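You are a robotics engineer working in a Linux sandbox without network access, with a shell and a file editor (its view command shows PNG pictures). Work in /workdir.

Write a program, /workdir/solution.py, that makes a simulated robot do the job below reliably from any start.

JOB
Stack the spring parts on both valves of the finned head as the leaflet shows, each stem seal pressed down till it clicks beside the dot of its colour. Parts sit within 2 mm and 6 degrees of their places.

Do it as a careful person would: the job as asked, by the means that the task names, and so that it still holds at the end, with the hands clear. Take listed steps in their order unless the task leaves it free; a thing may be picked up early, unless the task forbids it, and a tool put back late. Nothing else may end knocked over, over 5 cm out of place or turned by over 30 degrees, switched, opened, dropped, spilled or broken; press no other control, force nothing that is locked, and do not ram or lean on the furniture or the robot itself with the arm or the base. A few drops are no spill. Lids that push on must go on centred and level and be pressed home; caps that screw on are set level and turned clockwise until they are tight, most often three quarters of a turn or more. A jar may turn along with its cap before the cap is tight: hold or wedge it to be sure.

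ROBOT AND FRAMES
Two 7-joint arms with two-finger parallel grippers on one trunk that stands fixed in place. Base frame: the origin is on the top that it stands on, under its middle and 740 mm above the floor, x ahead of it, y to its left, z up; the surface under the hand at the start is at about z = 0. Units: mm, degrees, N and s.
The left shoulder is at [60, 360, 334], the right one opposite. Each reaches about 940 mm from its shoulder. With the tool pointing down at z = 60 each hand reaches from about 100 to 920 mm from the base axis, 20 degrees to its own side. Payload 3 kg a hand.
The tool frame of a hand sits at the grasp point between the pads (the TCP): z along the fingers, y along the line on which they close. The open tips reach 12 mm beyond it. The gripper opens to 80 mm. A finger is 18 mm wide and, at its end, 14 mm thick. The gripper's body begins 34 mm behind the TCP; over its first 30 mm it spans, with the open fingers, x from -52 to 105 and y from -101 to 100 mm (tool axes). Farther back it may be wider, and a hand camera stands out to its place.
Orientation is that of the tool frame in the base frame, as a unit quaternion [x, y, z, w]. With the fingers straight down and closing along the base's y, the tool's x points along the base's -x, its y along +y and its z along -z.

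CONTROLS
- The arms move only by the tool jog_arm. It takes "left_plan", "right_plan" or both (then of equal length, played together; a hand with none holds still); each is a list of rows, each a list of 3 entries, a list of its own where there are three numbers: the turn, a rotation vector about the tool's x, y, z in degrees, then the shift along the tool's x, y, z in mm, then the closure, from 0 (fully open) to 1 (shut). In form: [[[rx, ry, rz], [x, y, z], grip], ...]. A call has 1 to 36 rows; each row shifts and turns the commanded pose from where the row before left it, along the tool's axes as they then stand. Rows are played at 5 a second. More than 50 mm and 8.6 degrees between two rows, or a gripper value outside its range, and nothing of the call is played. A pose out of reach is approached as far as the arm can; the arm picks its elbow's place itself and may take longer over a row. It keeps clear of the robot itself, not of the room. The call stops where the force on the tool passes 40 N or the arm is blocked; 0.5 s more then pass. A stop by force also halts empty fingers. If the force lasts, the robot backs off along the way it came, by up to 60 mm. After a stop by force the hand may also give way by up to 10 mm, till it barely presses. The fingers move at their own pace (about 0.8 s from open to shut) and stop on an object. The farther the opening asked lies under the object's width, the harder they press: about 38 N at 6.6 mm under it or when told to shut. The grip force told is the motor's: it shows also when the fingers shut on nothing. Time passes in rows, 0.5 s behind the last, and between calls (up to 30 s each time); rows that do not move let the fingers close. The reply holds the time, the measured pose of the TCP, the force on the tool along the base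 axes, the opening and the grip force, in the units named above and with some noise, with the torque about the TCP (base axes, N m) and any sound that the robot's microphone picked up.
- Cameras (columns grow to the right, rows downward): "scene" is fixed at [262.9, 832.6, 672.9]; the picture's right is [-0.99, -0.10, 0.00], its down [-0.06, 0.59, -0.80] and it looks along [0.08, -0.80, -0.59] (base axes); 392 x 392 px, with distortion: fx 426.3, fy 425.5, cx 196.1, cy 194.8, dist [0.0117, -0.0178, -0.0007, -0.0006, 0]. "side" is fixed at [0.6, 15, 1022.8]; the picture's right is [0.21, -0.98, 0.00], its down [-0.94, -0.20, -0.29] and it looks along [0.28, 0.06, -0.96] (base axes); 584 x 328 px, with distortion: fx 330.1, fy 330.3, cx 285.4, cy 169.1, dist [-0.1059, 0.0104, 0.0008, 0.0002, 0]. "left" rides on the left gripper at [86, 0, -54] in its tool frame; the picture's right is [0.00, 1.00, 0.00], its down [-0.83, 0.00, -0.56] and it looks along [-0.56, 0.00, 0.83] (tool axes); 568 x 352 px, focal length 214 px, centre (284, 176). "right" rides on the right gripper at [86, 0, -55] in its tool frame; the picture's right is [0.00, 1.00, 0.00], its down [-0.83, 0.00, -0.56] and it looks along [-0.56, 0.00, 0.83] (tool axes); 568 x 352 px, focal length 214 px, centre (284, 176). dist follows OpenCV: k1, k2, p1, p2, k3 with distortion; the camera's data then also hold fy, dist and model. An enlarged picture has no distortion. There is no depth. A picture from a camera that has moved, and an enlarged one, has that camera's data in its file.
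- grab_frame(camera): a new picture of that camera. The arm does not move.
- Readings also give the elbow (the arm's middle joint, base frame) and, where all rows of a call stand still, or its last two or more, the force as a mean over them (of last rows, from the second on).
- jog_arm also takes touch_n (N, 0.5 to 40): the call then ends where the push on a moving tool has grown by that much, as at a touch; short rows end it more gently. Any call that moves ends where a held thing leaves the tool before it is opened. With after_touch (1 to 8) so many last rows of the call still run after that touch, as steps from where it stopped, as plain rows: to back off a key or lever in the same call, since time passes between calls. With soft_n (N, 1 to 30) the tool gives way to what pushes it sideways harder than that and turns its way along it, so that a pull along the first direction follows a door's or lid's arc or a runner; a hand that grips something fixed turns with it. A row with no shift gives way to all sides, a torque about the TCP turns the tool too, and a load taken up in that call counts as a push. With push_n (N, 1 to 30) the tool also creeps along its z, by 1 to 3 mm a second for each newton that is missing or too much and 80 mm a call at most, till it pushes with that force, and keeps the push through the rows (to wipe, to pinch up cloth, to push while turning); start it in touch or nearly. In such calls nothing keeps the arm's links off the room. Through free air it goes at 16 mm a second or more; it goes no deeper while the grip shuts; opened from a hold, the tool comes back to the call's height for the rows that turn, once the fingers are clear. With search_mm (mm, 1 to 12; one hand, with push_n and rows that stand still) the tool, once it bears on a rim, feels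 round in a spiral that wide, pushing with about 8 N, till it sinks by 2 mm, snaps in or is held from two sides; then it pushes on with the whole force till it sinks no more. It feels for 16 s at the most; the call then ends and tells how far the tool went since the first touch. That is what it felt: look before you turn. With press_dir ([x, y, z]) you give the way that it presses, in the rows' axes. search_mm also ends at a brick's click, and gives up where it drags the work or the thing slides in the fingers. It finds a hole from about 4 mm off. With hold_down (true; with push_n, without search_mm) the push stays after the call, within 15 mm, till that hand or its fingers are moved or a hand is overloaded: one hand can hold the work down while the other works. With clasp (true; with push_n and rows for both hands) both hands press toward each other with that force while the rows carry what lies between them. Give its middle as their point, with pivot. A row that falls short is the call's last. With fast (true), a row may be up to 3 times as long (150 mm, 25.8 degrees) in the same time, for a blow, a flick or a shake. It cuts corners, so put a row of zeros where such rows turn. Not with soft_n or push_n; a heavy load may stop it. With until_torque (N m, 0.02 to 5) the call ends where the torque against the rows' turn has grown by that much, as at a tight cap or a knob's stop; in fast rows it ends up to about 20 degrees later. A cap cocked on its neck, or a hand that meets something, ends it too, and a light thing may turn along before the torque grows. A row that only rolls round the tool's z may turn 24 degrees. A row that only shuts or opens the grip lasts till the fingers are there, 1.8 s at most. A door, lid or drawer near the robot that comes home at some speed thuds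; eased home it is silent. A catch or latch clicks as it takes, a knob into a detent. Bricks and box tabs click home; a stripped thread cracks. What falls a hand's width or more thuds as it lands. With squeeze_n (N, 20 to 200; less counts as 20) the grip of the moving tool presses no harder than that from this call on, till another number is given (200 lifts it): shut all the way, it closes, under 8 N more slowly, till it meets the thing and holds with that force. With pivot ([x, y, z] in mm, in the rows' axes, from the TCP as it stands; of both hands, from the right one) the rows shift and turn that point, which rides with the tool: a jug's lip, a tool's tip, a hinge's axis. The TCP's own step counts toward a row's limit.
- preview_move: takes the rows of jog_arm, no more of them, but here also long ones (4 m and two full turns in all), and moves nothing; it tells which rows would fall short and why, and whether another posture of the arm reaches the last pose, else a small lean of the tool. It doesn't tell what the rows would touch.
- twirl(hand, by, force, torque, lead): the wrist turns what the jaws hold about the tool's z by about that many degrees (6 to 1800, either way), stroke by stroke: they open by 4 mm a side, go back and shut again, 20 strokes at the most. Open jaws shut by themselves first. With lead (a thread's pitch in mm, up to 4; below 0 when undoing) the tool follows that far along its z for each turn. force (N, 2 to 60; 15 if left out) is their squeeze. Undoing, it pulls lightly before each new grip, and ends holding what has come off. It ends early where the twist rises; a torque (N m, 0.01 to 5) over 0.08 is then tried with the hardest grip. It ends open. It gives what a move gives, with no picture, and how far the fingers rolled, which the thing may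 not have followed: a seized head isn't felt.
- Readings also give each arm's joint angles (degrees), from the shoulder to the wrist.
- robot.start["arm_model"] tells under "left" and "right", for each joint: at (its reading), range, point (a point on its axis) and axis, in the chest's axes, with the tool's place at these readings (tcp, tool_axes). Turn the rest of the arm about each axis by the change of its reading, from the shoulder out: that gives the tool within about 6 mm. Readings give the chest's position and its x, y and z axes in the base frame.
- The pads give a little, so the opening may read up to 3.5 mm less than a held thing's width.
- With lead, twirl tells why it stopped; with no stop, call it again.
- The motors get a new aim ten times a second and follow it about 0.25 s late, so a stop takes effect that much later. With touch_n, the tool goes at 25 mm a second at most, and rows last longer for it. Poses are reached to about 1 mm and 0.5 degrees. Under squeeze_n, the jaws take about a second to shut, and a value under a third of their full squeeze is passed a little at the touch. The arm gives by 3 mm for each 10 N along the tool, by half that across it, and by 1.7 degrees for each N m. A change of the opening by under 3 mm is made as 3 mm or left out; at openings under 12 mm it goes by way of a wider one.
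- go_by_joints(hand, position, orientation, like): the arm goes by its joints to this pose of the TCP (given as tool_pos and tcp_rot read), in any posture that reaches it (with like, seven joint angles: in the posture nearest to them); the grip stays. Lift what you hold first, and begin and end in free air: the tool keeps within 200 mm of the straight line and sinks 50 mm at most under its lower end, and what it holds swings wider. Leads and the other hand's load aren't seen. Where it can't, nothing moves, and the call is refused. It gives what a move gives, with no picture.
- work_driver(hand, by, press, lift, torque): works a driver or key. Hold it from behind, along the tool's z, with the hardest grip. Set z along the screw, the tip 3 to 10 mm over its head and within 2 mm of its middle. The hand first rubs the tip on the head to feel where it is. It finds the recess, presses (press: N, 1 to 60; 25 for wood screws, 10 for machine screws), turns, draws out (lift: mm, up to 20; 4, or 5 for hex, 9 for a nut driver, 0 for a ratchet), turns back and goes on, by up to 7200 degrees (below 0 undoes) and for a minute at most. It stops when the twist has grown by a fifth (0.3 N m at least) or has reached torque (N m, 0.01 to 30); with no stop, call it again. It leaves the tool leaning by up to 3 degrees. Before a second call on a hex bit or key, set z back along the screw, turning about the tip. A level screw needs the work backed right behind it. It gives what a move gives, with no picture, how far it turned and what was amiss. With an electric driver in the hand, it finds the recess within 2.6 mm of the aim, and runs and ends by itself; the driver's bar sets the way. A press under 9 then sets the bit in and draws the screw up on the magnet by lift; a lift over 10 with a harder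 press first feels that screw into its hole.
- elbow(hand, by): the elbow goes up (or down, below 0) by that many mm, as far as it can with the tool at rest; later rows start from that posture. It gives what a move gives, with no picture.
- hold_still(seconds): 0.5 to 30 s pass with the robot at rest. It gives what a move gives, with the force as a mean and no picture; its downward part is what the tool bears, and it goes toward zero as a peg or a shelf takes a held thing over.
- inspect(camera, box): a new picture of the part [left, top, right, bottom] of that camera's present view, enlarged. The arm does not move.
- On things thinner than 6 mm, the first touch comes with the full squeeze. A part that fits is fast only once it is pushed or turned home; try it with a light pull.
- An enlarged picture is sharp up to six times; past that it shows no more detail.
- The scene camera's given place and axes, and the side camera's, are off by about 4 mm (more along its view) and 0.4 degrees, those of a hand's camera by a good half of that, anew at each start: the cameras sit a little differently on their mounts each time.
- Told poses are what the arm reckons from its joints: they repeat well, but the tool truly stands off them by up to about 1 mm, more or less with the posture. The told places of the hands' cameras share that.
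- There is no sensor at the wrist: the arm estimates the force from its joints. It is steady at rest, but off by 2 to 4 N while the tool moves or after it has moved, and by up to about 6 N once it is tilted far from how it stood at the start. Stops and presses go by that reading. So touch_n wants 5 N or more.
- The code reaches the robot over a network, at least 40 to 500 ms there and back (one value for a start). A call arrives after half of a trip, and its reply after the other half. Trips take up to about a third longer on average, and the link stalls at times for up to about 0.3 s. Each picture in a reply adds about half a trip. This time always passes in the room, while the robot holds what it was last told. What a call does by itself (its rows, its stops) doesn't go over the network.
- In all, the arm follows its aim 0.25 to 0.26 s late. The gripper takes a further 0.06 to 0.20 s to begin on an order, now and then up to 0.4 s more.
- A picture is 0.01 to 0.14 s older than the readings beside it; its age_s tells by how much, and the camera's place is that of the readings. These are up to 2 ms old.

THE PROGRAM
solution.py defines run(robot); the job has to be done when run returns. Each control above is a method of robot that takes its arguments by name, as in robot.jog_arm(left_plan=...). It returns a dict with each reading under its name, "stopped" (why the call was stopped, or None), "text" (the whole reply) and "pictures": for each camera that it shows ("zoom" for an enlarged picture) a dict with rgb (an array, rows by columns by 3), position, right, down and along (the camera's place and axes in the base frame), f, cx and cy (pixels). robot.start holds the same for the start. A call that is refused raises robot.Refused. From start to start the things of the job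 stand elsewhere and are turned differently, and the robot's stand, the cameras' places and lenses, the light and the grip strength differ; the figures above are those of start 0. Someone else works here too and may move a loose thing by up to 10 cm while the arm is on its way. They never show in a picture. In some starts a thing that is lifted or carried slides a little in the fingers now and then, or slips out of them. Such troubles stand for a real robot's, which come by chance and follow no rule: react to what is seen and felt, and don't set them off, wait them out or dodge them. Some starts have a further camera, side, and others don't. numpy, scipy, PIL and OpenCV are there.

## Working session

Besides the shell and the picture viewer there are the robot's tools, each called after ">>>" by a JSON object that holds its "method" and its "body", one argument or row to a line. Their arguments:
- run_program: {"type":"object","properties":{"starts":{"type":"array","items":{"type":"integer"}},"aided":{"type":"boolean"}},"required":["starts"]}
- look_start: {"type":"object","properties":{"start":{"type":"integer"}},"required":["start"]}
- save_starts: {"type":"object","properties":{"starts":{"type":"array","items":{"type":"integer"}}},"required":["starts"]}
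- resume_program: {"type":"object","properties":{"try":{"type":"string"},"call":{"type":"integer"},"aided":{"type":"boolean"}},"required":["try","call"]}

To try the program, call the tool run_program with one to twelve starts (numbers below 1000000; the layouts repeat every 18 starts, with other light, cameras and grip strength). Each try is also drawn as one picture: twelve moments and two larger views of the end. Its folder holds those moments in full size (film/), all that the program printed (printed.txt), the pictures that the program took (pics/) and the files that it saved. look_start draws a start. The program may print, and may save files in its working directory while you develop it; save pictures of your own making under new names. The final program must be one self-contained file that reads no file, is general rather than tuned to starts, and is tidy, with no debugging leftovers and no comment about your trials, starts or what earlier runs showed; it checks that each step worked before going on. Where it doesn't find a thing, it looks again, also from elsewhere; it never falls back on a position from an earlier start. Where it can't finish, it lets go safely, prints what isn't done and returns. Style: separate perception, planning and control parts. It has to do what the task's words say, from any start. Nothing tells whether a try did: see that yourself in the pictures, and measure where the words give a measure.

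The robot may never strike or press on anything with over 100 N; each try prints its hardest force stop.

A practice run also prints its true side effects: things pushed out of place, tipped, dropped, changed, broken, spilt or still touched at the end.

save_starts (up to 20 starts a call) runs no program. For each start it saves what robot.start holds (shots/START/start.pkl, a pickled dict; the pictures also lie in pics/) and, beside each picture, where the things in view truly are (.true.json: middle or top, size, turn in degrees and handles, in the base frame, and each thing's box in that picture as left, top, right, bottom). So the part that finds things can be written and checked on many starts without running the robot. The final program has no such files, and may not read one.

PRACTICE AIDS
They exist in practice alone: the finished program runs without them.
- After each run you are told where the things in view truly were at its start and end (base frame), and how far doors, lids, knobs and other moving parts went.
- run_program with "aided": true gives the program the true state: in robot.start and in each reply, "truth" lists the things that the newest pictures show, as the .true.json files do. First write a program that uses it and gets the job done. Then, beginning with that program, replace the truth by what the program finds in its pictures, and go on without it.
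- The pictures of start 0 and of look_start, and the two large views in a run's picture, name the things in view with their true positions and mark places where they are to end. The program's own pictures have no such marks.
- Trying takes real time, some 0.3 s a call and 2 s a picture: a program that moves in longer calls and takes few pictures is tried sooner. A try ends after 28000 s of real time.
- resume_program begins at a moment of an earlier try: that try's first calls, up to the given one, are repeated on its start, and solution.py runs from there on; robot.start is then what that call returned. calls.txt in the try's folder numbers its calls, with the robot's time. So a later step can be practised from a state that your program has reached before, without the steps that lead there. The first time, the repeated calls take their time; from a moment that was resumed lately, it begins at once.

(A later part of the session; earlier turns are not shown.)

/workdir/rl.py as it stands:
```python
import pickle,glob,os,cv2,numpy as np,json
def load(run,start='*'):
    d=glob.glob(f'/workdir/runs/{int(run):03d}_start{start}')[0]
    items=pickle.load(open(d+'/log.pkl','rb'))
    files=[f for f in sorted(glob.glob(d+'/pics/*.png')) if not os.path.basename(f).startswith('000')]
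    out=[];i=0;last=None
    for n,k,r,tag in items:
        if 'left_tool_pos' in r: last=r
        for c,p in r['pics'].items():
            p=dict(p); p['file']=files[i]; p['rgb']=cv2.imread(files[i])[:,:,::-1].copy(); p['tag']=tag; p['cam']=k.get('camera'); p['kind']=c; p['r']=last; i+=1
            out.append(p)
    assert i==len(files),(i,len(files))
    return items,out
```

```bash
cd /workdir && cat tr.sh; ls runs | tail -20; grep -v "tray s\|head OK\|fit .* OK" runs/028_start11/trace.txt | cut -c1-200 | sed -n 1,140p
```

```text
#!/bin/sh
# tr.sh RUN [START]: the recovery events of a run
for d in /workdir/runs/$(printf %03d $1)_start${2:-*}; do echo "== $(basename $d)"; awk '/^STEP/{st=$0; on=0} /INJECTED|MISHAP/{if(!on) print st; on=1} /^END|Traceback|Error/{print} on && /INJECTED|MISHAP|PIN|grasp|HANDOVER|handed|SETDOWN|shut|push_n|passed its|held s|touch_n.: 14/' $d/trace.txt | sed 's/  */ /g; s/spring //; s/stem //' | grep -v -E 'PIN.* no s 0.[012]' | sed "s,the force on the tool,,; s,(the readings.*,," | cut -c1-130; done
020_start7
020_start8
021_start2
022_start0
022_start2
022_start5
023_start0
023_start1
023_start3
023_start4
024_start4
027_start4
027_start6
027_start7
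027_start9
028_start10
028_start11
028_start4
028_start6
028_start7
STEP red stem seal red #3 t [4.8]
 survey left #6
   calibration [-0.32 -2.19 -0.45] [-0.01 -0.19 -0.14] 0.12
 survey right #38
   calibration [-0.24 -2.25  1.89] [-0.02 -0.24 -0.06] 0.10
 survey right #66
 grasp #78 right [319.76 211.59  19.  ] yaw 120 tilt 0 open 12 inhand [0. 0. 8.] slant 0 bite 6.2
    shut #84 14.0 43.6
 INJECTED DROP #87 2 12 [319.4 210.4 130.8]
!! MISHAP #88 the red stem seal slipped out of the fingers
 survey right #92
 examine red stem seal [319.76 211.59  11.  ] #98
   #106 PIN red stem seal OK s 0.68 t 0.66 [319.07 211.19  10.95] lean 0.3 px 5.6
 grasp #110 right [319.07 211.19  18.95] yaw 90 tilt 0 open 12 inhand [0. 0. 8.] slant 0 bite 6.5
    shut #116 14.3 44.6
 carry yaw 120 w 14.3 inhand [0.09 0.   7.66]
    #122 held s 0.71 [ 0.62 -0.12  7.2 ] tilt [-0.01 -0.33] kept [ 0.62 -0.12  7.2 ]
    #126 right {'touch_n': 14} [351.1, -9.3, 112.5] F [-1.3, -1.9, 1.6] w 14.3 43.8  the force on the tool changed by as much as was asked; the c
    #127 right {'touch_n': 14} [350.9, -9.4, 112.2] F [-2.0, -1.6, 0.9] w 14.3 43.4  the force on the tool changed by as much as was asked; the c
    #128 right {'push_n': 25} [350.8, -9.9, 78.7] F [-6.4, -8.1, 26.0] w 14.3 43.5 snap 
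STEP green stem seal green #133 t [191.1]
 grasp #137 right [263.66 213.04  19.  ] yaw 120 tilt 0 open 12 inhand [0. 0. 8.] slant 0 bite 6.2
    shut #143 14.0 44.5
 INJECTED DROP #146 10 14 [290.77  29.4  132.99]
!! MISHAP #147 the green stem seal slipped out of the fingers
 survey right #151
 examine green stem seal [263.66 213.04  11.  ] #157
   #165 PIN green stem seal no s 0.20 t 0.02 [260.8  212.44   6.18] lean 23.9 px 5.4
 examine green stem seal [140. 142.  11.] #165
   #173 PIN green stem seal OK s 0.51 t 1.02 [139.93 144.98   7.43] lean 90.0 px 5.4
 grasp #177 right [134.4  136.41  11.8 ] yaw 57 tilt 0 open 12 inhand [-10.2   -0.     4.37] slant 90 bite 4.5
    #179 right {'touch_n': 8} [134.0, 136.7, 12.6] F [-0.1, 0.4, -1.3] w 27.0 0.2  the force on the tool passed its limit at 40 N (the readings
    shut #181 13.0 3.4
 HANDOVER #182 inhand [-10.05  -0.     5.06] slant 90 bite 4.5
    #191 left {} [340.6, 9.7, 267.7] F [-3.9, 2.6, -0.2] w 12.5 2.0  the held thing left the tool; the commanded pose is now the 
    shut #192 12.5 2.4
 handed #195 inhand [-0.7  -0.   11.59] slant 0 bite 2.8
    #197 left {} [325.8, -8.5, 227.0] F [-0.6, 0.9, 0.4] w 26.8 0.1 thud 
 INJECTED DROP #197 4 22 [331.44  -2.04 242.36]
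!! MISHAP #198 the green stem seal slipped out of the fingers
 survey left #201
 examine green stem seal [139.93 144.98   7.43] #207
    previews 22 failed 21
   #236 PIN green stem seal no s 0.06 t -0.16 [148.52 157.12  29.46] lean 62.7 px 5.9
 examine green stem seal [314.29 -56.1   64.  ] #236
   #244 PIN green stem seal OK s 0.52 t 1.47 [313.84 -52.21  63.64] lean 178.8 px 5.6
 grasp #247 left [313.84 -52.21  76.84] yaw -210 tilt 0 open 12 inhand [ 0.  -0.  13.2] slant 180 bite 5.0
    #250 left {} [314.4, -52.5, 76.9] F [2.9, -0.2, 1.4] w 12.5 4.3  the held thing left the tool; the commanded pose is now the 
    shut #251 12.5 4.7
 HANDOVER #252 inhand [-0.64  0.   13.14] slant 180 bite 5.0
    #261 right {} [339.1, -12.1, 261.8] F [2.5, -3.5, -5.6] w 12.5 0.9  the held thing left the tool; the commanded pose is now the 
    shut #262 13.5 5.8
 handed #265 inhand [-0.3 -0.  11.6] slant 2 bite 2.8
 carry yaw 120 w 13.0 inhand [-0.3 -0.  11.6]
    #270 held s 0.50 [-0.24  0.07 12.21] tilt [ 0.2  -0.75] kept [-0.24  0.07 12.21]
    #274 right {'touch_n': 14} [301.5, -40.6, 83.7] F [-1.2, 0.3, -0.5] w 12.2 0.2  the held thing left the tool; the commanded pose is now the 
!! MISHAP #274 the green stem seal slipped out of the fingers
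 survey right #278
 examine green stem seal [301.34 -40.06  71.08] #284
   #292 PIN green stem seal no s 0.19 t 0.01 [307.26 -37.67  78.17] lean 87.0 px 5.8
 examine green stem seal [314.32 -61.11  64.  ] #292
   #300 PIN green stem seal no s 0.17 t 0.03 [314.19 -61.66  51.34] lean 12.2 px 5.3
 examine green stem seal [328. 272.  11.] #300
   #308 PIN green stem seal no s 0.19 t 0.16 [327.05 259.81  18.28] lean 103.7 px 5.9
 examine green stem seal [262. 272.  11.] #308
   #316 PIN green stem seal no s 0.20 t 0.20 [269.6  261.42  19.29] lean 135.4 px 5.9
 examine green stem seal [351.59  -9.14  77.04] #316
   #324 PIN green stem seal no s 0.50 t -0.50 [351.03 -10.63  69.55] lean 173.2 px 5.4
 examine green stem seal [ 312. -308.   11.] #329
    previews 34 failed 33
    previews 4 failed 3
   #373 PIN green stem seal no s 0.27 t 0.18 [ 310.81 -285.3    15.12] lean 57.3 px 5.3
 examine green stem seal [334.73  66.83  64.  ] #373
   #381 PIN green stem seal no s 0.15 t 0.01 [338.25  57.95 104.74] lean 125.0 px 7.3
 examine green stem seal [ 310. -296.   11.] #386
    previews 34 failed 33
    previews 4 failed 3
   #430 PIN green stem seal no s 0.25 t 0.15 [ 303.09 -284.26   27.08] lean 166.5 px 5.5
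 examine green stem seal [ 254. -280.   11.] #430
    previews 33 failed 32
    previews 4 failed 3
   #473 PIN green stem seal no s 0.29 t 0.08 [ 250.92 -265.85   27.47] lean 50.5 px 5.4
 examine green stem seal [ 238. -270.   11.] #478
    previews 35 failed 34
    previews 4 failed 3
   #523 PIN green stem seal no s 0.27 t 0.14 [ 249.49 -260.37   42.61] lean 98.1 px 6.0
 examine green stem seal [320. 262.  11.] #528
   #536 PIN green stem seal no s 0.21 t 0.17 [326.54 260.47  16.71] lean 104.8 px 5.7
 examine green stem seal [262. 210.  11.] #536
   #544 PIN green stem seal no s 0.19 t 0.02 [260.87 212.64   5.95] lean 24.8 px 5.4
!! MISHAP #544 the green stem seal can't be found
 survey right #548
 examine green stem seal [301.34 -40.06  71.08] #554
   #562 PIN green stem seal no s 0.21 t 0.01 [306.86 -36.98  88.88] lean 83.3 px 6.1
 examine green stem seal [314.37 -61.15  64.  ] #562
   #570 PIN green stem seal no s 0.19 t 0.02 [314.39 -61.94  51.4 ] lean 8.1 px 5.3
 examine green stem seal [264. 280.  11.] #570
   #578 PIN green stem seal no s 0.23 t 0.18 [271.12 261.87  18.35] lean 102.0 px 6.1
 examine green stem seal [351.68  -9.29  77.05] #578
   #586 PIN green stem seal no s 0.60 t -0.45 [351.06 -10.25  71.4 ] lean 0.4 px 5.5
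 examine green stem seal [326. 262.  11.] #586
   #594 PIN green stem seal no s 0.19 t 0.17 [326.24 260.02  19.67] lean 134.7 px 5.8
 examine green stem seal [ 260. -288.   11.] #599
    previews 35 failed 34
    previews 4 failed 3
   #644 PIN green stem seal no s 0.30 t 0.13 [ 255.32 -271.61   15.13] lean 54.6 px 5.1
 examine green stem seal [ 312. -298.   11.] #649
    previews 4 failed 3
    previews 16 failed 15
   #676 PIN green stem seal no s 0.31 t 0.13 [ 311.49 -287.7    13.61] lean 59.9 px 5.3
 examine green stem seal [ 250. -280.   11.] #676
    previews 33 failed 32
    previews 4 failed 3
   #719 PIN green stem seal no s 0.29 t 0.09 [ 251.29 -265.07   27.16] lean 51.7 px 5.4
 examine green stem seal [ 278. -196.   11.] #729
   #737 PIN green stem seal no s 0.40 t 0.01 [ 274.18 -199.44   34.57] lean 136.2 px 6.2
 examine green stem seal [262. 210.  11.] #737
    previews 21 failed 20
   #765 PIN green stem seal no s 0.19 t 0.02 [260.8  209.98   4.61] lean 25.8 px 5.0
!! MISHAP #765 the green stem seal can't be found
 survey right #769
 examine green stem seal [301.34 -40.06  71.08] #775
   #783 PIN green stem seal no s 0.27 t 0.02 [308.14 -35.52  96.83] lean 89.6 px 6.3
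 examine green stem seal [314.27 -61.24  64.  ] #783
   #791 PIN green stem seal no s 0.18 t 0.02 [314.22 -61.92  51.11] lean 7.9 px 5.3
 examine green stem seal [351.67  -9.34  77.05] #791
   #799 PIN green stem seal no s 0.55 t -0.36 [350.99 -10.08  71.5 ] lean 0.4 px 5.5
 examine green stem seal [ 332. -224.   11.] #799
   #807 PIN green stem seal no s 0.39 t -0.01 [ 326.9  -219.05   26.06] lean 166.2 px 5.8
 examine green stem seal [260. 270.  11.] #812
   #820 PIN green stem seal no s 0.23 t 0.19 [270.16 261.75  16.86] lean 103.4 px 5.8
 examine green stem seal [ 312. -308.   11.] #820
    previews 34 failed 33
    previews 4 failed 3
   #864 PIN green stem seal no s 0.27 t 0.14 [ 306.61 -279.29   46.48] lean 69.4 px 6.0
 examine green stem seal [ 250. -280.   11.] #869
    previews 33 failed 32
    previews 4 failed 3
   #912 PIN green stem seal no s 0.27 t 0.08 [ 250.68 -265.94   27.45] lean 52.9 px 5.4
 examine green stem seal [ 240. -270.   11.] #917
```

```bash
cd /workdir && ./tr.sh 27 | cut -c1-140 | head -120
```

```text
== 027_start4
STEP red seal red #123 t [135.4]
 INJECTED DROP #134 8 13 [304.81 75.33 131.67]
!! MISHAP #135 the red seal slipped out of the fingers
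 #194 PIN red seal no s 0.30 t -0.06 [ 371.15 -353.18 41.68] lean 96.6 px 6.3
!! MISHAP #216 the red seal can't be found
 #289 right {} [640.5, -377.5, 135.9] F [-0.4, -2.2, 1.2] w 27.4 0.1  passed its limit at 40 N 
!! MISHAP #289 the right hand was stopped on its way
!! MISHAP #362 the red seal can't be found
!! MISHAP #434 the red seal can't be found
 #501 right {} [617.9, -242.1, 149.5] F [1.7, -1.7, 1.9] w 27.4 0.0  passed its limit at 54 N 
!! MISHAP #501 the right hand was stopped on its way
!! MISHAP #590 the red seal can't be found
!! MISHAP #670 the red seal can't be found
!! MISHAP #670 the red seal can't be brought home
END real 597 s cpu 149 s #673
== 027_start6
STEP red seal red #122 t [159.2]
 INJECTED DROP #135 1 11 [278.3 160.9 111.61]
!! MISHAP #136 the red seal slipped out of the fingers
 #154 PIN red seal OK s 0.57 t 1.04 [277.37 162.02 15.53] lean 29.0 px 5.6
 grasp #158 right [276.07 166.48 24.7 ] yaw 132 tilt 27 open 12 inhand [ 0. 0. 10.28] slant 2 bite 4.0
 shut #162 13.0 3.3
 #168 held s 0.47 [-0.35 -0.4 10.11] tilt [-0.12 -0.58] kept [-0.35 -0.4 10.11]
 #173 held s 0.48 [-0.31 -0.75 10.54] tilt [-0.11 -1.41] kept [-0.31 -0.75 10.54]
 #177 right {'touch_n': 14} [309.1, -13.0, 81.5] F [-0.9, -0.7, 1.8] w 14.8 13.6 
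 #179 right {'push_n': 25} [309.3, -13.0, 75.1] F [-4.0, -4.8, 26.1] w 14.4 40.7 
 #180 right {'push_n': 30} [309.4, -12.8, 75.1] F [-5.2, -6.3, 31.4] w 14.4 40.8 
 #181 right {'push_n': 30, 'search_mm': 2} [306.3, -12.1, 75.3] F [-4.1, 6.9, 5.5] w 14.4 40.7 
!! MISHAP #181 the red seal didn't click
 INJECTED DROP #193 2 25 [291.85 -2.24 332.98]
!! MISHAP #194 the red seal slipped out of the fingers
 #219 PIN red seal OK s 0.52 t 0.94 [226.3 28.63 6.99] lean 113.3 px 5.4
!! MISHAP #219 no hand can get at the red seal
 #246 PIN red seal OK s 0.52 t 0.99 [226.25 28.51 7.16] lean 112.7 px 5.4
!! MISHAP #246 no hand can get at the red seal
 #273 PIN red seal OK s 0.54 t 0.86 [226.28 28.63 7.21] lean 112.9 px 5.5
!! MISHAP #273 no hand can get at the red seal
 #300 PIN red seal OK s 0.53 t 0.95 [226.03 28.58 6.74] lean 112.6 px 5.4
!! MISHAP #300 no hand can get at the red seal
 #327 PIN red seal OK s 0.49 t 0.97 [226.41 28.83 7.28] lean 115.0 px 5.5
!! MISHAP #327 no hand can get at the red seal
!! MISHAP #327 the red seal can't be brought home
END real 379 s cpu 79 s #331
== 027_start7
STEP seat red #3 t [4.1]
!! MISHAP #87 the seat slipped out of the fingers
 #121 PIN seat OK s 0.68 t 0.30 [225.13 -19.99 2.69] lean 179.6 px 4.6
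 grasp #125 right [224.5 -17.62 13.89] yaw 105 tilt 16 open 12 inhand [-0.72 -0. 11.44] slant 164 bite 2.5
!! MISHAP #126 the seat isn't where it was
 #154 PIN seat OK s 0.72 t 0.30 [328.81 54.21 16.61] lean 0.9 px 4.7
 #170 PIN seat OK s 0.63 t 0.30 [188.59 69.36 2.88] lean 179.8 px 4.4
 grasp #174 right [328.81 54.21 24.61] yaw 105 tilt 0 open 12 inhand [0. 0. 8.] slant 0 bite 2.5
 shut #178 28.9 38.8
 #184 held s 0.63 [0.71 0.59 9.27] tilt [-2.63 -0.56] kept [0.71 0.59 9.27]
 #189 held s 0.76 [0.43 0.92 9.2 ] tilt [-4.71 -0.18] kept [0.43 0.92 9.2 ]
 #193 right {'touch_n': 14} [312.2, -102.8, 75.2] F [1.1, -0.7, 2.2] w 28.9 39.2 
STEP red seal red #234 t [360.5]
 INJECTED DROP #258 2 12 [328. 109.3 130.67]
!! MISHAP #259 the red seal slipped out of the fingers
 #285 PIN red seal no s 0.65 t -0.68 [272.15 109.58 11.83] lean 1.9 px 5.7
 #293 PIN red seal no s 0.37 t -0.13 [ 314.12 -108.58 55.29] lean 135.3 px 5.1
!! MISHAP #329 the red seal can't be found
 #354 PIN red seal no s 0.70 t -0.70 [271.98 109.74 11.39] lean 0.4 px 5.6
!! MISHAP #440 the red seal can't be found
 #465 PIN red seal no s 0.62 t -0.89 [272.21 109.62 11.34] lean 2.2 px 5.7
 #473 PIN red seal no s 0.34 t -0.40 [ 309.78 -111.21 59.4 ] lean 143.7 px 5.2
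!! MISHAP #509 the red seal can't be found
 #534 PIN red seal no s 0.72 t -0.73 [271.93 109.71 11.52] lean 0.3 px 5.7
 #542 PIN red seal no s 0.38 t -0.39 [ 310.24 -111.2 59.15] lean 145.4 px 5.2
 #550 PIN red seal no s 0.32 t -0.39 [ 315.86 -108.52 58.13] lean 158.7 px 5.2
!! MISHAP #599 the red seal can't be found
 #624 PIN red seal no s 0.71 t -0.63 [271.82 109.63 11.04] lean 0.6 px 5.7
 #632 PIN red seal no s 0.37 t -0.40 [ 311.91 -111.15 59.55] lean 150.3 px 5.2
 #669 PIN red seal no s 0.31 t -0.40 [ 258.34 -101.07 59.92] lean 141.3 px 5.1
!! MISHAP #689 the red seal can't be found
 #714 PIN red seal no s 0.63 t -0.89 [271.83 109.57 11.02] lean 2.1 px 5.6
 #722 PIN red seal no s 0.31 t -0.41 [ 315.62 -108.91 59.49] lean 163.8 px 5.2
 #738 PIN red seal no s 0.36 t -0.40 [ 254.19 -103.45 61.8 ] lean 130.6 px 5.2
!! MISHAP #758 the red seal can't be found
 #783 PIN red seal no s 0.72 t -0.75 [271.96 109.55 11.2 ] lean 0.4 px 5.7
 #791 PIN red seal no s 0.30 t -0.09 [ 310.94 -112.16 57.27] lean 119.9 px 5.2
 #799 PIN red seal no s 0.33 t -0.15 [310.39 -97.68 45.35] lean 157.5 px 4.8
!! MISHAP #848 the red seal can't be found
!! MISHAP #848 the red seal can't be brought home
END real 790 s cpu 216 s #851
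== 027_start9
STEP seat red #3 t [4.0]
!! MISHAP #187 there is no way to the valve for the seat
 #202 held s 0.75 [0.04 0.19 7.72] tilt [ 2.31 -0.3 ] kept [0.04 0.19 7.72]
 #206 right {'touch_n': 14} [143.8, -105.8, 75.0] F [-1.0, 0.1, 2.5] w 29.1 32.4 
STEP red seal red #234 t [215.8]
 INJECTED DROP #247 1 14 [278.2 109.8 112.14]
!! MISHAP #248 the red seal slipped out of the fingers
 #266 PIN red seal OK s 0.61 t 0.69 [277.97 109.57 10.91] lean 0.5 px 5.4
 grasp #270 right [277.97 109.57 18.91] yaw 0 tilt 0 open 12 inhand [0. 0. 8.] slant 0 bite 6.5
 shut #276 14.3 31.5
 INJECTED DROP #279 1 14 [277.6 109.4 112. ]
!! MISHAP #280 the red seal slipped out of the fingers
 #298 PIN red seal OK s 0.72 t 0.87 [278.17 110.61 14.98] lean 19.3 px 5.5
 grasp #302 right [279.44 113.81 24.39] yaw 32 tilt 20 open 12 inhand [ 0. 0. 10.02] slant 1 bite 4.2
 shut #308 13.9 32.0
 #314 held s 0.64 [ 1.18 0.13 10.45] tilt [-0.17 -1.74] kept [ 1.18 0.13 10.45]
 #318 right {'touch_n': 14} [144.2, -106.3, 83.1] F [-0.8, 0.4, 2.3] w 13.9 32.4  changed by as much as was asked; the c
 #319 right {'push_n': 25} [144.5, -106.4, 80.5] F [-6.7, -1.6, 22.6] w 13.9 31.6 snap 
STEP green seal green #324 t [361.4]
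 INJECTED DROP #338 2 12 [221.7 110.2 130.79]
!! MISHAP #339 the green seal slipped out of the fingers
 #357 PIN green seal OK s 0.73 t 1.39 [222.22 111.27 15.01] lean 24.5 px 5.5
 grasp #361 right [223.32 114.38 22.3 ] yaw 61 tilt 24 open 12 inhand [0. 0. 8.] slant 0 bite 6.5
 shut #367 14.3 32.0
 #373 held s 0.58 [-0.32 0.32 8.37] tilt [ 0.69 -4.22] kept [-0.32 0.32 8.37]
 INJECTED DROP #375 0 1 [199.37 -91.67 133.4 ]
!! MISHAP #376 the green seal slipped out of the fingers
 #424 PIN green seal no s 0.62 t -0.59 [ 143.84 -105.31 71.08] lean 0.9 px 5.3
 #432 PIN green seal OK s 0.73 t 1.52 [199.68 -91.12 103.91] lean 21.1 px 6.3
 grasp #448 left [202.31 -90.16 111.4 ] yaw -122 tilt 20 open 12 inhand [0. 0. 8.] slant 1 bite 6.5
 shut #454 14.3 32.2
 #460 held s 0.56 [0.25 0.04 8.03] tilt [0.74 0.99] kept [0.25 0.04 8.03]
 #464 left {'touch_n': 14} [199.4, -90.9, 81.5] F [-0.1, -0.7, 6.2] w 14.3 31.9 
```

```bash
cd /workdir && ./tr.sh 28 4 | cut -c1-140 | head -90; ./tr.sh 28 6 | cut -c1-140 | head -70;  ./tr.sh 28 7 | cut -c1-140 | head -70
```

```text
== 028_start4
STEP red seal red #3 t [4.8]
 INJECTED DROP #85 8 13 [305.06 75.31 132.59]
!! MISHAP #86 the red seal slipped out of the fingers
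 #120 PIN red seal OK s 0.64 t 0.75 [307.82 78.43 6.2 ] lean 0.7 px 5.3
 grasp #124 right [307.82 78.43 14.2 ] yaw 45 tilt 0 open 12 inhand [0. 0. 8.] slant 0 bite 6.5
!! MISHAP #126 the right hand met something
 #145 PIN red seal OK s 0.65 t 0.66 [307.76 78.46 6.01] lean 0.5 px 5.4
 grasp #149 right [308.34 80.64 13.89] yaw 75 tilt 16 open 12 inhand [0. 0. 8.19] slant 16 bite 6.0
 #151 right {'touch_n': 8} [307.9, 80.7, 14.6] F [0.9, -0.2, 1.6] w 27.2 0.1  passed its limit at 40 N 
 shut #153 13.0 3.3
 INJECTED DROP #156 7 8 [290.23 -12.26 133.44]
!! MISHAP #157 the red seal slipped out of the fingers
 #199 PIN red seal OK s 0.71 t 1.10 [289.45 -14.82 103.91] lean 29.0 px 6.4
 grasp #202 right [288.36 -18.37 110.99] yaw 102 tilt 28 open 12 inhand [0. 0. 8.] slant 1 bite 6.5
 shut #206 14.4 9.3
 #212 held s 0.73 [0.38 0.43 7.73] tilt [ 0.26 -1.96] kept [0.38 0.43 7.73]
 #216 right {'touch_n': 14} [290.8, -13.1, 111.7] F [1.0, -1.8, 0.5] w 14.4 9.6  changed by as much as was asked; the c
 #217 right {'touch_n': 14} [290.4, -13.7, 98.9] F [0.8, -2.8, -1.2] w 14.0 8.3  changed by as much as was asked; the c
!! MISHAP #222 the fingers missed the red seal
 #240 PIN red seal OK s 0.74 t 1.10 [289.48 -15.97 102.6 ] lean 17.1 px 6.6
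 grasp #243 right [290.41 -13.94 110.29] yaw 75 tilt 16 open 12 inhand [0. 0. 8.] slant 1 bite 6.5
 shut #249 14.0 39.3
 #255 held s 0.73 [0.19 0.47 7.84] tilt [0.18 0.76] kept [0.19 0.47 7.84]
 #259 right {'touch_n': 14} [290.2, -15.1, 113.1] F [1.3, -0.2, 3.4] w 14.0 39.5  changed by as much as was asked; the c
 #260 right {'touch_n': 14} [290.2, -15.0, 113.0] F [1.3, 0.0, 0.9] w 14.0 38.9  changed by as much as was asked; the c
 #261 right {'push_n': 25} [290.1, -15.4, 79.7] F [-1.3, -5.3, 10.6] w 14.0 38.7 
 shut #265 14.4 9.5
 #266 right {'push_n': 30} [290.2, -14.2, 72.9] F [-3.0, -7.6, 28.8] w 14.4 9.5 
 shut #271 14.4 8.2
 #272 right {'push_n': 30} [290.1, -14.1, 72.8] F [-2.7, -7.3, 30.4] w 14.4 11.5 snap 
STEP green seal green #277 t [371.3]
 INJECTED DROP #288 6 12 [254.09 115.23 131.84]
!! MISHAP #289 the green seal slipped out of the fingers
 #323 PIN green seal no s 0.58 t 0.05 [255.09 50.3 29.9 ] lean 99.6 px 5.8
 #339 PIN green seal no s 0.62 t -0.57 [289.62 -15.49 71.38] lean 1.1 px 5.3
 #417 PIN green seal no s 0.36 t 0.17 [ 297.32 -292.97 36.97] lean 113.1 px 5.8
 #461 PIN green seal no s 0.36 t 0.23 [ 292.77 -308.06 31.37] lean 89.4 px 5.4
!! MISHAP #479 the green seal can't be found
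 #513 PIN green seal no s 0.57 t 0.05 [253.83 49.96 27.43] lean 99.1 px 5.7
 #529 PIN green seal no s 0.64 t -0.57 [289.31 -15.57 71.2 ] lean 0.4 px 5.3
 #537 PIN green seal no s 0.31 t 0.01 [235.82 -12.82 98.81] lean 86.8 px 6.4
 #566 PIN green seal no s 0.43 t -0.01 [ 284.39 -231.33 25.72] lean 168.8 px 5.6
 #672 PIN green seal no s 0.34 t 0.25 [ 297.55 -293.28 36.34] lean 112.9 px 5.8
 #706 PIN green seal no s 0.30 t 0.22 [ 343.38 -284.46 33.85] lean 74.3 px 6.2
!! MISHAP #706 the green seal can't be found
 #740 PIN green seal no s 0.57 t 0.06 [255.56 50.32 29.96] lean 99.7 px 5.8
 #792 PIN green seal no s 0.71 t -0.51 [288.98 -15.34 70.94] lean 0.7 px 5.3
 #855 PIN green seal no s 0.38 t 0.23 [ 292.73 -307.83 32.63] lean 89.7 px 5.4
 #868 PIN green seal no s 0.33 t 0.25 [ 363.62 -291.98 60.96] lean 106.6 px 7.1
 #876 PIN green seal no s 0.42 t 0.02 [ 284.17 -232.72 25.14] lean 164.5 px 5.7
!! MISHAP #894 the green seal can't be found
 #919 PIN green seal no s 0.57 t 0.06 [254.24 48.93 23.25] lean 98.1 px 5.6
 #943 PIN green seal no s 0.63 t -0.72 [289.49 -15.52 68.4 ] lean 173.9 px 5.3
 #959 PIN green seal no s 0.41 t 0.01 [ 338.61 -222.61 24.42] lean 162.4 px 5.5
 #1008 PIN green seal no s 0.38 t 0.24 [ 292.73 -307.87 32.11] lean 90.0 px 5.4
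 #1057 PIN green seal no s 0.31 t 0.24 [ 300.16 -299.55 24.35] lean 48.2 px 5.3
 #1065 PIN green seal no s 0.35 t 0.29 [ 362.87 -291.17 61.13] lean 107.6 px 7.1
 #1073 PIN green seal no s 0.32 t 0.29 [ 357.54 -281.44 36.63] lean 90.4 px 5.9
!! MISHAP #1143 the green seal can't be found
 #1169 PIN green seal no s 0.60 t 0.06 [253.43 49.45 24.64] lean 99.1 px 5.7
 #1193 PIN green seal no s 0.65 t -0.51 [289.3 -15.63 71.21] lean 0.4 px 5.4
 #1250 PIN green seal no s 0.36 t 0.29 [ 293.16 -308.19 32.8 ] lean 90.1 px 5.5
 #1317 PIN green seal no s 0.33 t 0.02 [320.24 295.35 3.9 ] lean 83.3 px 5.1
 #1330 PIN green seal no s 0.31 t 0.21 [ 347.65 -285.34 32.36] lean 98.3 px 5.8
!! MISHAP #1335 the green seal can't be found
 #1360 PIN green seal OK s 0.52 t 1.35 [254.51 64.78 5.85] lean 179.6 px 5.3
 grasp #1364 right [255.97 70.22 14.86] yaw 75 tilt 32 open 12 inhand [ 0. 0. 10.63] slant 148 bite 6.8
 shut #1368 13.2 2.4
 SETDOWN #1369 inhand [-0.35 -0. 11.13] slant 148 bite 6.2
 #1403 PIN green seal OK s 0.57 t 1.34 [324.81 360.66 5.66] lean 179.0 px 5.5
 grasp #1407 right [324.81 360.66 18.86] yaw 75 tilt 0 open 12 inhand [ 0. 0. 13.2] slant 180 bite 5.0
 shut #1411 13.2 3.7
 SETDOWN #1412 inhand [-0.1 -0. 12.27] slant 180 bite 5.8
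 #1436 PIN green seal OK s 0.61 t 1.34 [319.05 359.96 5.41] lean 178.8 px 5.5
 grasp #1440 right [319.05 359.96 18.61] yaw 45 tilt 0 open 12 inhand [-0. -0. 13.2] slant 180 bite 5.0
 shut #1444 12.8 3.7
 HANDOVER #1445 inhand [-0.44 -0. 13.27] slant 180 bite 4.8
!! MISHAP #1458 the fingers missed the green seal
 HANDOVER #1468 inhand [-0.44 -0. 13.27] slant 180 bite 4.8
 shut #1478 13.6 4.1
 handed #1482 inhand [-0.83 -0. 11.21] slant 3 bite 3.2
 #1487 held s 0.52 [-0.71 0.17 12.7 ] tilt [ 0.04 -0.73] kept [-0.71 0.17 12.7 ]
 INJECTED DROP #1489 0 1 [231.54 -5.35 137.66]
!! MISHAP #1490 the green seal slipped out of the fingers
!! MISHAP #1490 the green seal can't be brought home
END real 1362 s cpu 294 s #1494
== 028_start6
STEP red seal red #3 t [5.4]
 INJECTED DROP #87 1 11 [277.3 160.6 111.93]
!! MISHAP #88 the red seal slipped out of the fingers
 #106 PIN red seal OK s 0.71 t 0.88 [277.64 160.27 14.87] lean 14.7 px 5.6
 grasp #110 right [278.77 162.23 23.49] yaw 150 tilt 15 open 12 inhand [0. 0. 8.91] slant 0 bite 5.5
 shut #116 14.0 37.3
 #122 held s 0.74 [ 0.71 -0.27 8.55] tilt [-0.32 -0.2 ] kept [ 0.71 -0.27 8.55]
 #126 right {'touch_n': 14} [307.5, -13.1, 81.5] F [-0.5, -0.5, 2.7] w 14.0 37.1  changed by as much as was asked; the c
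 #127 right {'push_n': 25} [307.9, -13.1, 79.8] F [-5.9, -4.7, 24.2] w 14.0 37.9 snap 
STEP green seal green #132 t [185.0]
 INJECTED DROP #145 2 13 [221.3 160.3 130.76]
!! MISHAP #146 the green seal slipped out of the fingers
 #164 PIN green seal OK s 0.64 t 1.03 [222.53 159.82 15.39] lean 24.0 px 5.6
 grasp #168 right [226.71 160.25 23.99] yaw 208 tilt 26 open 12 inhand [0. 0. 9.57] slant 2 bite 4.8
 shut #172 13.2 3.6
 INJECTED DROP #175 4 14 [243.02 113.94 135.79]
!! MISHAP #176 the green seal slipped out of the fingers
 #210 PIN green seal OK s 0.68 t 0.83 [233.71 123.59 11.03] lean 0.7 px 5.5
 grasp #214 right [233.71 123.59 19.03] yaw 210 tilt 0 open 12 inhand [0. 0. 8.] slant 0 bite 6.2
 shut #218 13.2 3.1
 #224 held s 0.40 [-0.79 -0.7 6.75] tilt [-0.33 0.45] kept [-0.79 -0.7 6.75]
 #228 right {'touch_n': 14} [310.1, -70.8, 110.9] F [0.4, 0.8, 0.0] w 14.6 13.0  changed by as much as was asked; the c
 #229 right {'touch_n': 14} [309.4, -71.5, 100.2] F [0.1, 0.4, 0.7] w 14.2 11.6  changed by as much as was asked; the c
!! MISHAP #234 the fingers missed the green seal
 #252 PIN green seal OK s 0.51 t 1.83 [307.6 -71.06 104.39] lean 27.9 px 6.7
 grasp #268 left [304.12 -71.74 111.56] yaw -192 tilt 26 open 12 inhand [0. 0. 8.] slant 2 bite 6.5
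 shut #274 14.2 36.4
 #280 held s 0.66 [0.06 0.04 8.1 ] tilt [ 0.34 -3.94] kept [0.06 0.04 8.1 ]
 #285 held s 0.64 [0.08 0.01 8.04] tilt [ 0.48 -3.76] kept [0.08 0.01 8.04]
 #289 left {'touch_n': 14} [307.5, -72.0, 113.4] F [-0.8, -1.0, 1.4] w 14.2 36.8  changed by as much as was asked; the c
 #290 left {'touch_n': 14} [308.0, -70.8, 80.5] F [-0.9, -0.8, 6.8] w 14.2 36.7 
 #291 left {'push_n': 25} [307.8, -71.0, 78.3] F [-2.1, 5.2, 24.9] w 14.2 36.4 snap 
END real 325 s cpu 43 s #300
== 028_start7
STEP red seal red #3 t [4.2]
 INJECTED DROP #87 2 12 [328.6 109.9 130.91]
!! MISHAP #88 the red seal slipped out of the fingers
 #106 PIN red seal OK s 0.71 t 0.91 [328.87 110.02 15.68] lean 18.6 px 5.7
 grasp #110 right [329.17 112.94 23.95] yaw 119 tilt 20 open 12 inhand [0. 0. 8.77] slant 1 bite 5.5
 shut #114 14.6 8.2
 #120 held s 0.67 [-0.58 0.27 9.67] tilt [-0.05 -1.39] kept [-0.58 0.27 9.67]
 #124 right {'touch_n': 14} [311.8, -102.9, 80.8] F [1.0, 4.8, 3.0] w 14.6 8.5 
 shut #128 14.6 8.1
 #129 right {'push_n': 25} [311.2, -103.1, 72.7] F [-0.7, -4.4, 4.2] w 14.6 7.6 snap  passed its limit at 40 N 
STEP green seal green #134 t [170.7]
 INJECTED DROP #145 3 12 [270.26 84.85 131.41]
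!! MISHAP #146 the green seal slipped out of the fingers
 #164 PIN green seal OK s 0.67 t 1.78 [273.77 103.93 16.72] lean 53.1 px 5.8
 grasp #168 right [274.91 101.15 23.09] yaw 97 tilt 25 open 12 inhand [0. 0. 7.04] slant 28 bite 7.2
 shut #172 13.0 4.3
 SETDOWN #173 inhand [0.56 0. 6.8 ] slant 28 bite 7.5
 #197 PIN green seal OK s 0.68 t 0.91 [434.71 180.03 6.52] lean 0.3 px 5.5
 grasp #201 right [434.71 180.03 14.52] yaw 90 tilt 0 open 12 inhand [0. 0. 8.] slant 0 bite 6.2
 shut #205 13.2 3.2
 #211 held s 0.44 [0.56 0.04 9.55] tilt [0.08 0.09] kept [0.56 0.04 9.55]
 #215 right {'touch_n': 14} [253.2, -105.5, 80.5] F [1.0, 1.0, 1.7] w 14.6 8.8 
 shut #219 14.6 7.7
 #220 right {'push_n': 25} [253.3, -104.9, 72.9] F [-2.3, -5.0, 26.5] w 14.6 9.0 
 shut #224 14.3 7.2
 #225 right {'push_n': 30} [252.7, -105.4, 72.5] F [2.2, -1.7, 1.4] w 14.6 7.6 snap  passed its limit at 40 N 
END real 227 s cpu 27 s #233
```

```bash
cd /workdir && for r in 23 24; do ./tr.sh $r | grep -A8 -E "seal" | grep -E "==|shut|missed|grasp|held s" | head -40; done; ls runs | head -80 | tr '\n' ' '; ls *.py; ls exp 2>/dev/null
```

```text
 grasp #412 right [277.87 264.2 23.87] yaw 133 tilt 19 open 12 inhand [0. 0. 8.96] slant 0 bite 5.5
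 #422 held s 0.48 [-0.05 0.02 9.97] tilt [ 0.26 -14.55] kept [-0.05 0.02 9.97]
 #427 held s 0.47 [0.02 0.38 9.41] tilt [ 0.8 -14.68] kept [0.02 0.38 9.41]
 grasp #472 right [301.81 115.69 24.74] yaw 30 tilt 0 open 12 inhand [ 0. -0. 13.2] slant 180 bite 5.0
!! MISHAP #477 the fingers missed the green seal
 grasp #500 right [295.85 118.87 25.04] yaw 0 tilt 0 open 12 inhand [-0. -0. 13.2] slant 180 bite 5.0
!! MISHAP #505 the fingers missed the green seal
 grasp #528 right [295.51 118.14 24.32] yaw 150 tilt 0 open 12 inhand [ 0. 0. 13.2] slant 180 bite 5.0
!! MISHAP #533 the fingers missed the green seal
 grasp #556 right [295.62 117.96 24.63] yaw 45 tilt 0 open 12 inhand [ 0. -0. 13.2] slant 180 bite 5.0
!! MISHAP #561 the fingers missed the green seal
 grasp #584 right [295.28 118.37 24.45] yaw 0 tilt 0 open 12 inhand [-0. 0. 13.2] slant 180 bite 5.0
!! MISHAP #589 the fingers missed the green seal
 grasp #612 right [296.61 118.12 25.15] yaw 150 tilt 0 open 12 inhand [-0. -0. 13.2] slant 180 bite 5.0
!! MISHAP #617 the fingers missed the green seal
 grasp #640 right [296.68 118.63 24.67] yaw 75 tilt 0 open 12 inhand [ 0. 0. 13.2] slant 180 bite 5.0
!! MISHAP #645 the fingers missed the green seal
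== 023_start4
 grasp #189 right [272.22 154.62 23.5 ] yaw 45 tilt 0 open 12 inhand [0. 0. 8.] slant 0 bite 2.5
 grasp #308 right [248.98 96.6 13.89] yaw 75 tilt 16 open 12 inhand [0. 0. 8.16] slant 16 bite 6.2
!! MISHAP #313 the fingers missed the green seal
 grasp #336 right [247.8 98.05 13.64] yaw 105 tilt 8 open 12 inhand [0. 0. 7.92] slant 8 bite 6.5
!! MISHAP #341 the fingers missed the green seal
 grasp #364 right [253.75 98.39 14.09] yaw 75 tilt 8 open 12 inhand [0. 0. 7.92] slant 8 bite 6.5
!! MISHAP #369 the fingers missed the green seal
 grasp #408 right [247.8 77.98 14.86] yaw 105 tilt 32 open 12 inhand [ 0. 0. 10.41] slant 148 bite 7.0
!! MISHAP #413 the fingers missed the green seal
 grasp #436 right [249.67 77.28 14.86] yaw 75 tilt 32 open 12 inhand [ 0. 0. 10.48] slant 148 bite 7.0
!! MISHAP #441 the fingers missed the green seal
 grasp #480 right [247.25 77.37 14.86] yaw 105 tilt 32 open 12 inhand [ 0. 0. 10.93] slant 148 bite 6.5
!! MISHAP #485 the fingers missed the green seal
 grasp #508 right [252.39 77.04 14.86] yaw 75 tilt 32 open 12 inhand [ 0. 0. 10.7] slant 148 bite 6.8
!! MISHAP #513 the fingers missed the green seal
002_start0 003_start0 004_start9 005_start9 006_start9 007_start1 008_start2 009_start0 009_start13 009_start15 009_start3 009_start6 009_start9 010_start2 011_start2 012_start2 013_start2 014_start2 015_start2 016_start0 016_start1 016_start2 017_start0 017_start3 017_start4 017_start5 017_start6 017_start7 017_start8 017_start9 018_start2 019_start0 019_start10 019_start11 019_start12 019_start13 019_start14 019_start15 019_start16 019_start17 019_start20 019_start8 019_start9 020_start0 020_start1 020_start10 020_start14 020_start3 020_start4 020_start7 020_start8 021_start2 022_start0 022_start2 022_start5 023_start0 023_start1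 023_start3 023_start4 024_start4 027_start4 027_start6 027_start7 027_start9 028_start10 028_start11 028_start4 028_start6 028_start7 _all.py
calls.py
dd.py
dev.py
ed.py
geo.py
lib0.py
mont.py
pic.py
rl.py
solution.py
st.py
t_a.py
t_ba.py
t_ba2.py
t_c.py
t_d.py
t_drop.py
t_e.py
t_f.py
t_g.py
t_g2.py
t_g3.py
t_h.py
t_head.py
t_i.py
t_i2.py
t_k.py
t_k2.py
t_l.py
t_list.py
t_m.py
t_m2.py
t_m3.py
t_m4.py
t_m5.py
t_mc.py
t_mont.py
t_n.py
t_o.py
t_p.py
t_s.py
t_t.py
t_v.py
t_w.py
t_w2.py
t_x.pyawk: fatal: cannot open file `/workdir/runs/024_start4/trace.txt' for reading: No such file or directory
```

```bash
cd /workdir && ls runs/024_start4; cat runs/024_start4/printed.txt | head -60; ls -t x* *.sh exp* e_*.py 2>/dev/null | head; cat x.sh; cat calls.py; cat ed.py
```

```text
calls.txt
film
film.png
pics
printed.txt
solution.py
-1 27 {} w 27.2 g 0.1 [247.8, 98.2, 15.1] [1.2, 0.1, 1.6] None
0 16 {} w 16.0 g 0.0 [247.6, 98.3, 14.8] [1.1, 0.1, 1.9] None
0 13 {} w 13.8 g 2.7 [247.6, 98.2, 14.7] [0.9, 0.1, 1.8] None
0 10 {} w 11.6 g 7.5 [247.6, 98.2, 15.0] [1.1, -0.1, 1.9] None
0 7 {} w 10.2 g 17.6 [247.6, 98.3, 15.4] [1.1, 0.8, 2.0] None
0 0 {} w 9.0 g 38.9 [247.6, 98.4, 15.4] [0.9, 0.0, 3.7] None
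0 27 {} w 27.0 g 0.0 [247.6, 98.4, 15.4] [0.6, 0.8, 0.7] None
0 13 {} w 13.6 g 2.3 [247.6, 98.4, 15.4] [0.8, 0.7, 0.7] None
-40 13 {} w 13.6 g 1.9 [247.0, 103.1, 54.9] [0.9, -1.9, -0.3] None
0 0 {} w 9.0 g 37.9 [246.9, 103.2, 54.5] [1.0, -1.8, -0.4] None
0 0 {} w 9.0 g 38.2 [246.9, 103.2, 54.5] [0.7, -1.6, -0.4] None
-10 0 {} w 9.0 g 37.5 [246.7, 104.4, 64.5] [0.0, -1.6, -0.7] None
49 0 {'touch_n': 8} w 9.0 g 37.4 [247.4, 98.2, 16.2] [1.5, -2.1, -0.1] None
0 27 {} w 27.2 g 0.0 [247.4, 98.1, 16.1] [1.5, -2.3, 0.3] None
0 0 {'squeeze_n': 20} w 10.0 g 17.6 [247.4, 98.1, 16.0] [1.5, -2.0, 0.3] None
0 0 {} w 10.0 g 17.5 [247.4, 98.2, 16.0] [1.5, -2.0, 0.1] None
-40 0 {} w 10.2 g 17.5 [247.1, 103.4, 55.6] [1.1, 0.7, 2.0] None
0 0 {'squeeze_n': 200} w 9.0 g 34.7 [246.2, 103.3, 55.4] [1.1, 0.9, 1.7] None
-5 0 {} w 9.0 g 34.4 [246.1, 104.4, 60.2] [1.6, -0.9, 1.1] None
tr.sh
mk.sh
x.sh
x.sh
#!/bin/sh
# x.sh FILE: solution.py = library + an experiment's run()
cd /workdir; cat src/[a-y]_*.py "$1" > solution.py
import sys,pickle,glob,numpy as np
d=glob.glob(f'/workdir/runs/{int(sys.argv[1]):03d}_start{sys.argv[2]}')[0]
it=pickle.load(open(d+'/log.pkl','rb'))
for i in range(int(sys.argv[3]),min(len(it),int(sys.argv[4]))+1):
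    n,k,r,_=it[i-1]
    h='left' if 'left_plan' in k else 'right' if 'right_plan' in k else (sys.argv[5] if len(sys.argv)>5 else 'right')
    o={a:(b if not a.endswith('plan') else '%d rows sum %s g%.2f'%(len(b),np.round(np.sum([x[1] for x in b],0),1),b[-1][2])) for a,b in k.items() if a not in('box','press_dir')}
    if n=='preview_move': print(i,n,o,r['text'][:260].replace('\n',' '))
    else: print(i,n,o,r.get('time'),r.get(h+'_tool_pos'),'F',r.get(h+'_contact_force'),'w',r.get(h+'_grip_width'),r.get(h+'_gripper_force'),r.get('stopped'),r.get('heard') or '')
def sub(f,a,b):
    s=open(f).read(); assert s.count(a)==1,(f,a,s.count(a)); open(f,'w').write(s.replace(a,b))
def cut(f,start,end,new):
    s=open(f).read(); a=s.index(start); b=s.index(end,a+1) if end else len(s); open(f,'w').write(s[:a]+new+s[b:])
a,b,c,d,e,f,z=['/workdir/src/'+n for n in 'a_geometry.py b_models.py c_fit.py d_plan.py e_arm.py f_job.py z_dev.py'.split()]
```

```bash
cd /workdir && grep -v "tray s" runs/028_start4/trace.txt | awk '/#289/{on=1} on' | grep -v previews | cut -c1-150 | head -32; grep -B3 -A1 "#1360" runs/028_start4/trace.txt; python calls.py 28 4 120 128 | cut -c1-250; cat pic.py; cat dev.py | head -60
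```

```text
!! MISHAP #289 the green stem seal slipped out of the fingers
 survey right #293
   #298 head OK s 0.85 [260.72 -10.34  58.01] -11.31 px 2.7
 examine green stem seal [272.58 209.82  11.  ] #299
   #307 PIN green stem seal no s 0.22 t 0.01 [268.61 210.4    6.51] lean 26.8 px 5.4
 examine green stem seal [226.79 -29.78  64.  ] #307
   #315 PIN green stem seal no s 0.18 t 0.02 [228.08 -29.96  51.8 ] lean 12.2 px 5.2
 examine green stem seal [256.  64.  11.] #315
   #323 PIN green stem seal no s 0.58 t 0.05 [255.09  50.3   29.9 ] lean 99.6 px 5.8
 examine green stem seal [ 346. -304.   11.] #323
   #331 PIN green stem seal no s 0.29 t 0.15 [ 344.11 -295.39   32.66] lean 87.0 px 5.8
 examine green stem seal [289.16 -16.03  77.01] #331
   #339 PIN green stem seal no s 0.62 t -0.57 [289.62 -15.49  71.38] lean 1.1 px 5.3
 examine green stem seal [232.28  -4.65  77.01] #339
   #347 PIN green stem seal no s 0.26 t 0.01 [240.88  -9.28 100.93] lean 87.1 px 6.3
 examine green stem seal [ 366. -294.   11.] #347
   #355 PIN green stem seal no s 0.27 t 0.27 [ 354.53 -282.39   32.64] lean 92.7 px 5.8
 examine green stem seal [ 360. -316.   11.] #360
   #368 PIN green stem seal no s 0.29 t 0.22 [ 359.64 -297.49   12.15] lean 116.3 px 5.2
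 examine green stem seal [ 292. -294.   11.] #373
   #417 PIN green stem seal no s 0.36 t 0.17 [ 297.32 -292.97   36.97] lean 113.1 px 5.8
 examine green stem seal [ 302. -316.   11.] #417
   #461 PIN green stem seal no s 0.36 t 0.23 [ 292.77 -308.06   31.37] lean 89.4 px 5.4
 examine green stem seal [217.73  24.19  64.  ] #471
   #479 PIN green stem seal no s 0.20 t 0.01 [207.31  43.84  43.72] lean 62.1 px 4.7
!! MISHAP #479 the green stem seal can't be found
 survey right #483
   #488 head OK s 0.84 [260.53 -10.36  58.01] -11.39 px 2.7
 examine green stem seal [272.58 209.82  11.  ] #489
   #497 PIN green stem seal no s 0.22 t 0.01 [268.46 210.79   6.71] lean 26.7 px 5.4
 examine green stem seal [226.71 -29.72  64.  ] #497
   #505 PIN green stem seal no s 0.18 t 0.02 [227.11 -30.12  51.49] lean 6.4 px 5.2
 examine green stem seal [272.58 209.82  11.  ] #1344
   #1352 PIN green stem seal no s 0.22 t 0.01 [268.31 211.32   5.45] lean 26.9 px 5.3
 examine green stem seal [252.  64.  11.] #1352
   #1360 PIN green stem seal OK s 0.52 t 1.35 [254.51  64.78   5.85] lean 179.6 px 5.3
 grasp #1364 right [255.97  70.22  14.86] yaw 75 tilt 32 open 12 inhand [ 0.    0.   10.63] slant 148 bite 6.8
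120 inspect {'camera': 'right'} None None F None w None None None 
121 preview_move {'right_plan': '6 rows sum [-2.00e-01  1.00e-01  1.21e+02] g0.66'} every row is in reach
122 jog_arm {'right_plan': '6 rows sum [-0.2  0.1  5.8] g0.66'} 153.6 [307.5, 78.3, 128.8] F [1.8, -2.1, -0.4] w 27.2 0.0 None 
123 jog_arm {'right_plan': '2 rows sum [ 0.   0.  70.2] g0.66', 'touch_n': 9} 157.0 [307.6, 77.9, 59.0] F [1.2, -1.1, 0.3] w 27.2 0.1 None 
124 hold_still {'seconds': 0.6} 158.2 [307.6, 77.9, 58.7] F [1.4, -1.2, -0.1] w 27.2 0.0 None 
125 inspect {'camera': 'right'} None None F None w None None None 
126 jog_arm {'right_plan': '2 rows sum [ 0.1  0.3 44.4] g0.66', 'touch_n': 8} 160.3 [308.1, 78.6, 37.9] F [0.6, -0.1, 0.4] w 27.2 0.1 stopped in row 1 (right hand): the force on the tool changed by as much as was asked; the commanded pose now lies on
127 jog_arm {'right_plan': '2 rows sum [  0.2  -0.3 -55. ] g0.66'} 161.3 [307.5, 77.7, 92.5] F [1.6, -0.1, 1.2] w 27.2 0.0 None 
128 preview_move {'right_plan': '5 rows sum [  71.8  -53.7 -263.7] g0.66'} every row is in reach
# pic.py run start out cols k call1 call2 ... : montage of the pictures taken by those calls
import sys,glob,os,pickle,mont
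def files(run,start):
    d=glob.glob(f'/workdir/runs/{int(run):03d}_start{start}')[0]
    it=pickle.load(open(d+'/log.pkl','rb'))
    fs=[f for f in sorted(glob.glob(d+'/pics/*.png'),key=lambda f:int(os.path.basename(f).split('_')[0])) if not os.path.basename(f).startswith('000')]
    m={};i=0
    for n,(name,k,r,_) in enumerate(it,1):
        for c in r['pics']: m[n]=fs[i]; i+=1
    return m
if __name__=='__main__':
    m=files(sys.argv[1],sys.argv[2])
    mont.mont([m[int(c)] for c in sys.argv[6:]],sys.argv[3],int(sys.argv[4]),float(sys.argv[5]))
import glob,os
_src=''.join(open(f).read() for f in sorted(glob.glob('/workdir/src/[a-y]_*.py')))
exec(compile(_src,'/workdir/_all.py','exec'))
open('/workdir/_all.py','w').write(_src)
import rl,mont
np.set_printoptions(suppress=True,precision=2,linewidth=200)
def corr(m): return Pose(m[:3],turn(m[3:6]))
def overlay(view,items,k=1,crop=None):
    im=cv2.resize(view.rgb[:,:,::-1].clip(0,255).astype(np.uint8),None,fx=k,fy=k,interpolation=cv2.INTER_CUBIC)
    for shape,pose in items:
        _,uv,_=visible_edges(shape,pose,view)
        for u in uv: cv2.circle(im,tuple(np.rint(((u+.5)*k-.5)*16).astype(int)),12,(255,0,255),-1,cv2.LINE_AA,4)
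    if crop is not None:
        c=(view.project(items[0][1].p)*k).astype(int); r=int(crop*view.f/view.depth(items[0][1].p)*k)
        im=cv2.copyMakeBorder(im,r,r,r,r,0)[c[1]:c[1]+2*r,c[0]:c[0]+2*r]
        im=cv2.resize(im,(400,400),interpolation=cv2.INTER_AREA)
    return im
import json
def layout(s):
    th={}
    for f in glob.glob(f'/workdir/shots/{s%18}/pics/*.true.json'):
        for t in json.load(open(f))['things']: th[(t['name'],tuple(t['centre']))]=t
    return list(th.values())
import pickle, pic
class Run:
    def __init__(s,run,start):
        s.d=glob.glob(f'/workdir/runs/{int(run):03d}_start{start}')[0]; s.it=pickle.load(open(s.d+'/log.pkl','rb')); s.fs=pic.files(run,start)
        s.fits=pickle.load(open(s.d+'/fits.pkl','rb'))
        s.cal={}; arm=None
        for l in open(s.d+'/trace.txt'):
            if l.startswith(' survey'): arm=l.split()[1]
            if 'calibration' in l:
                x=[float(t) for t in l.replace('[',' ').replace(']',' ').split()[1:7]]; s.cal[arm]=corr(np.array(x))
    def cast(s,h):
        f=glob.glob(s.d+f'/pics/000_{h}.png') or glob.glob(f"/workdir/shots/{s.d.split('start')[1]}/pics/000_{h}.png")
        r,g,b=np.log(cv2.imread(f[0])[:,:,::-1].astype(np.float32)+12).transpose(2,0,1)
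        c=np.dstack([r-g,g-b]); return np.median(np.concatenate([c[296:305,x-4:x+5].reshape(-1,2) for x in (114,453)]),0)
    def tool(s,n,h):
        r=next(i[2] for i in s.it[n-1::-1] if h+'_tool_pos' in i[2])
        return Pose(r[h+'_tool_pos'],Rotation.from_quat(r[h+'_tcp_rot']).as_matrix()),r[h+'_grip_width']
    def view(s,n,screens=()):
        name,k,r,_=s.it[n-1]; p=dict(list(r['pics'].values())[0]); p['rgb']=cv2.imread(s.fs[n])[:,:,::-1]; h=k['camera']
        t,w=s.tool(n,h); v=View(p,s.cal.get(h,Pose()),s.cast(h),[(Boxes(finger_boxes(w)),t)]+list(screens)); v.tool=t; return v
```

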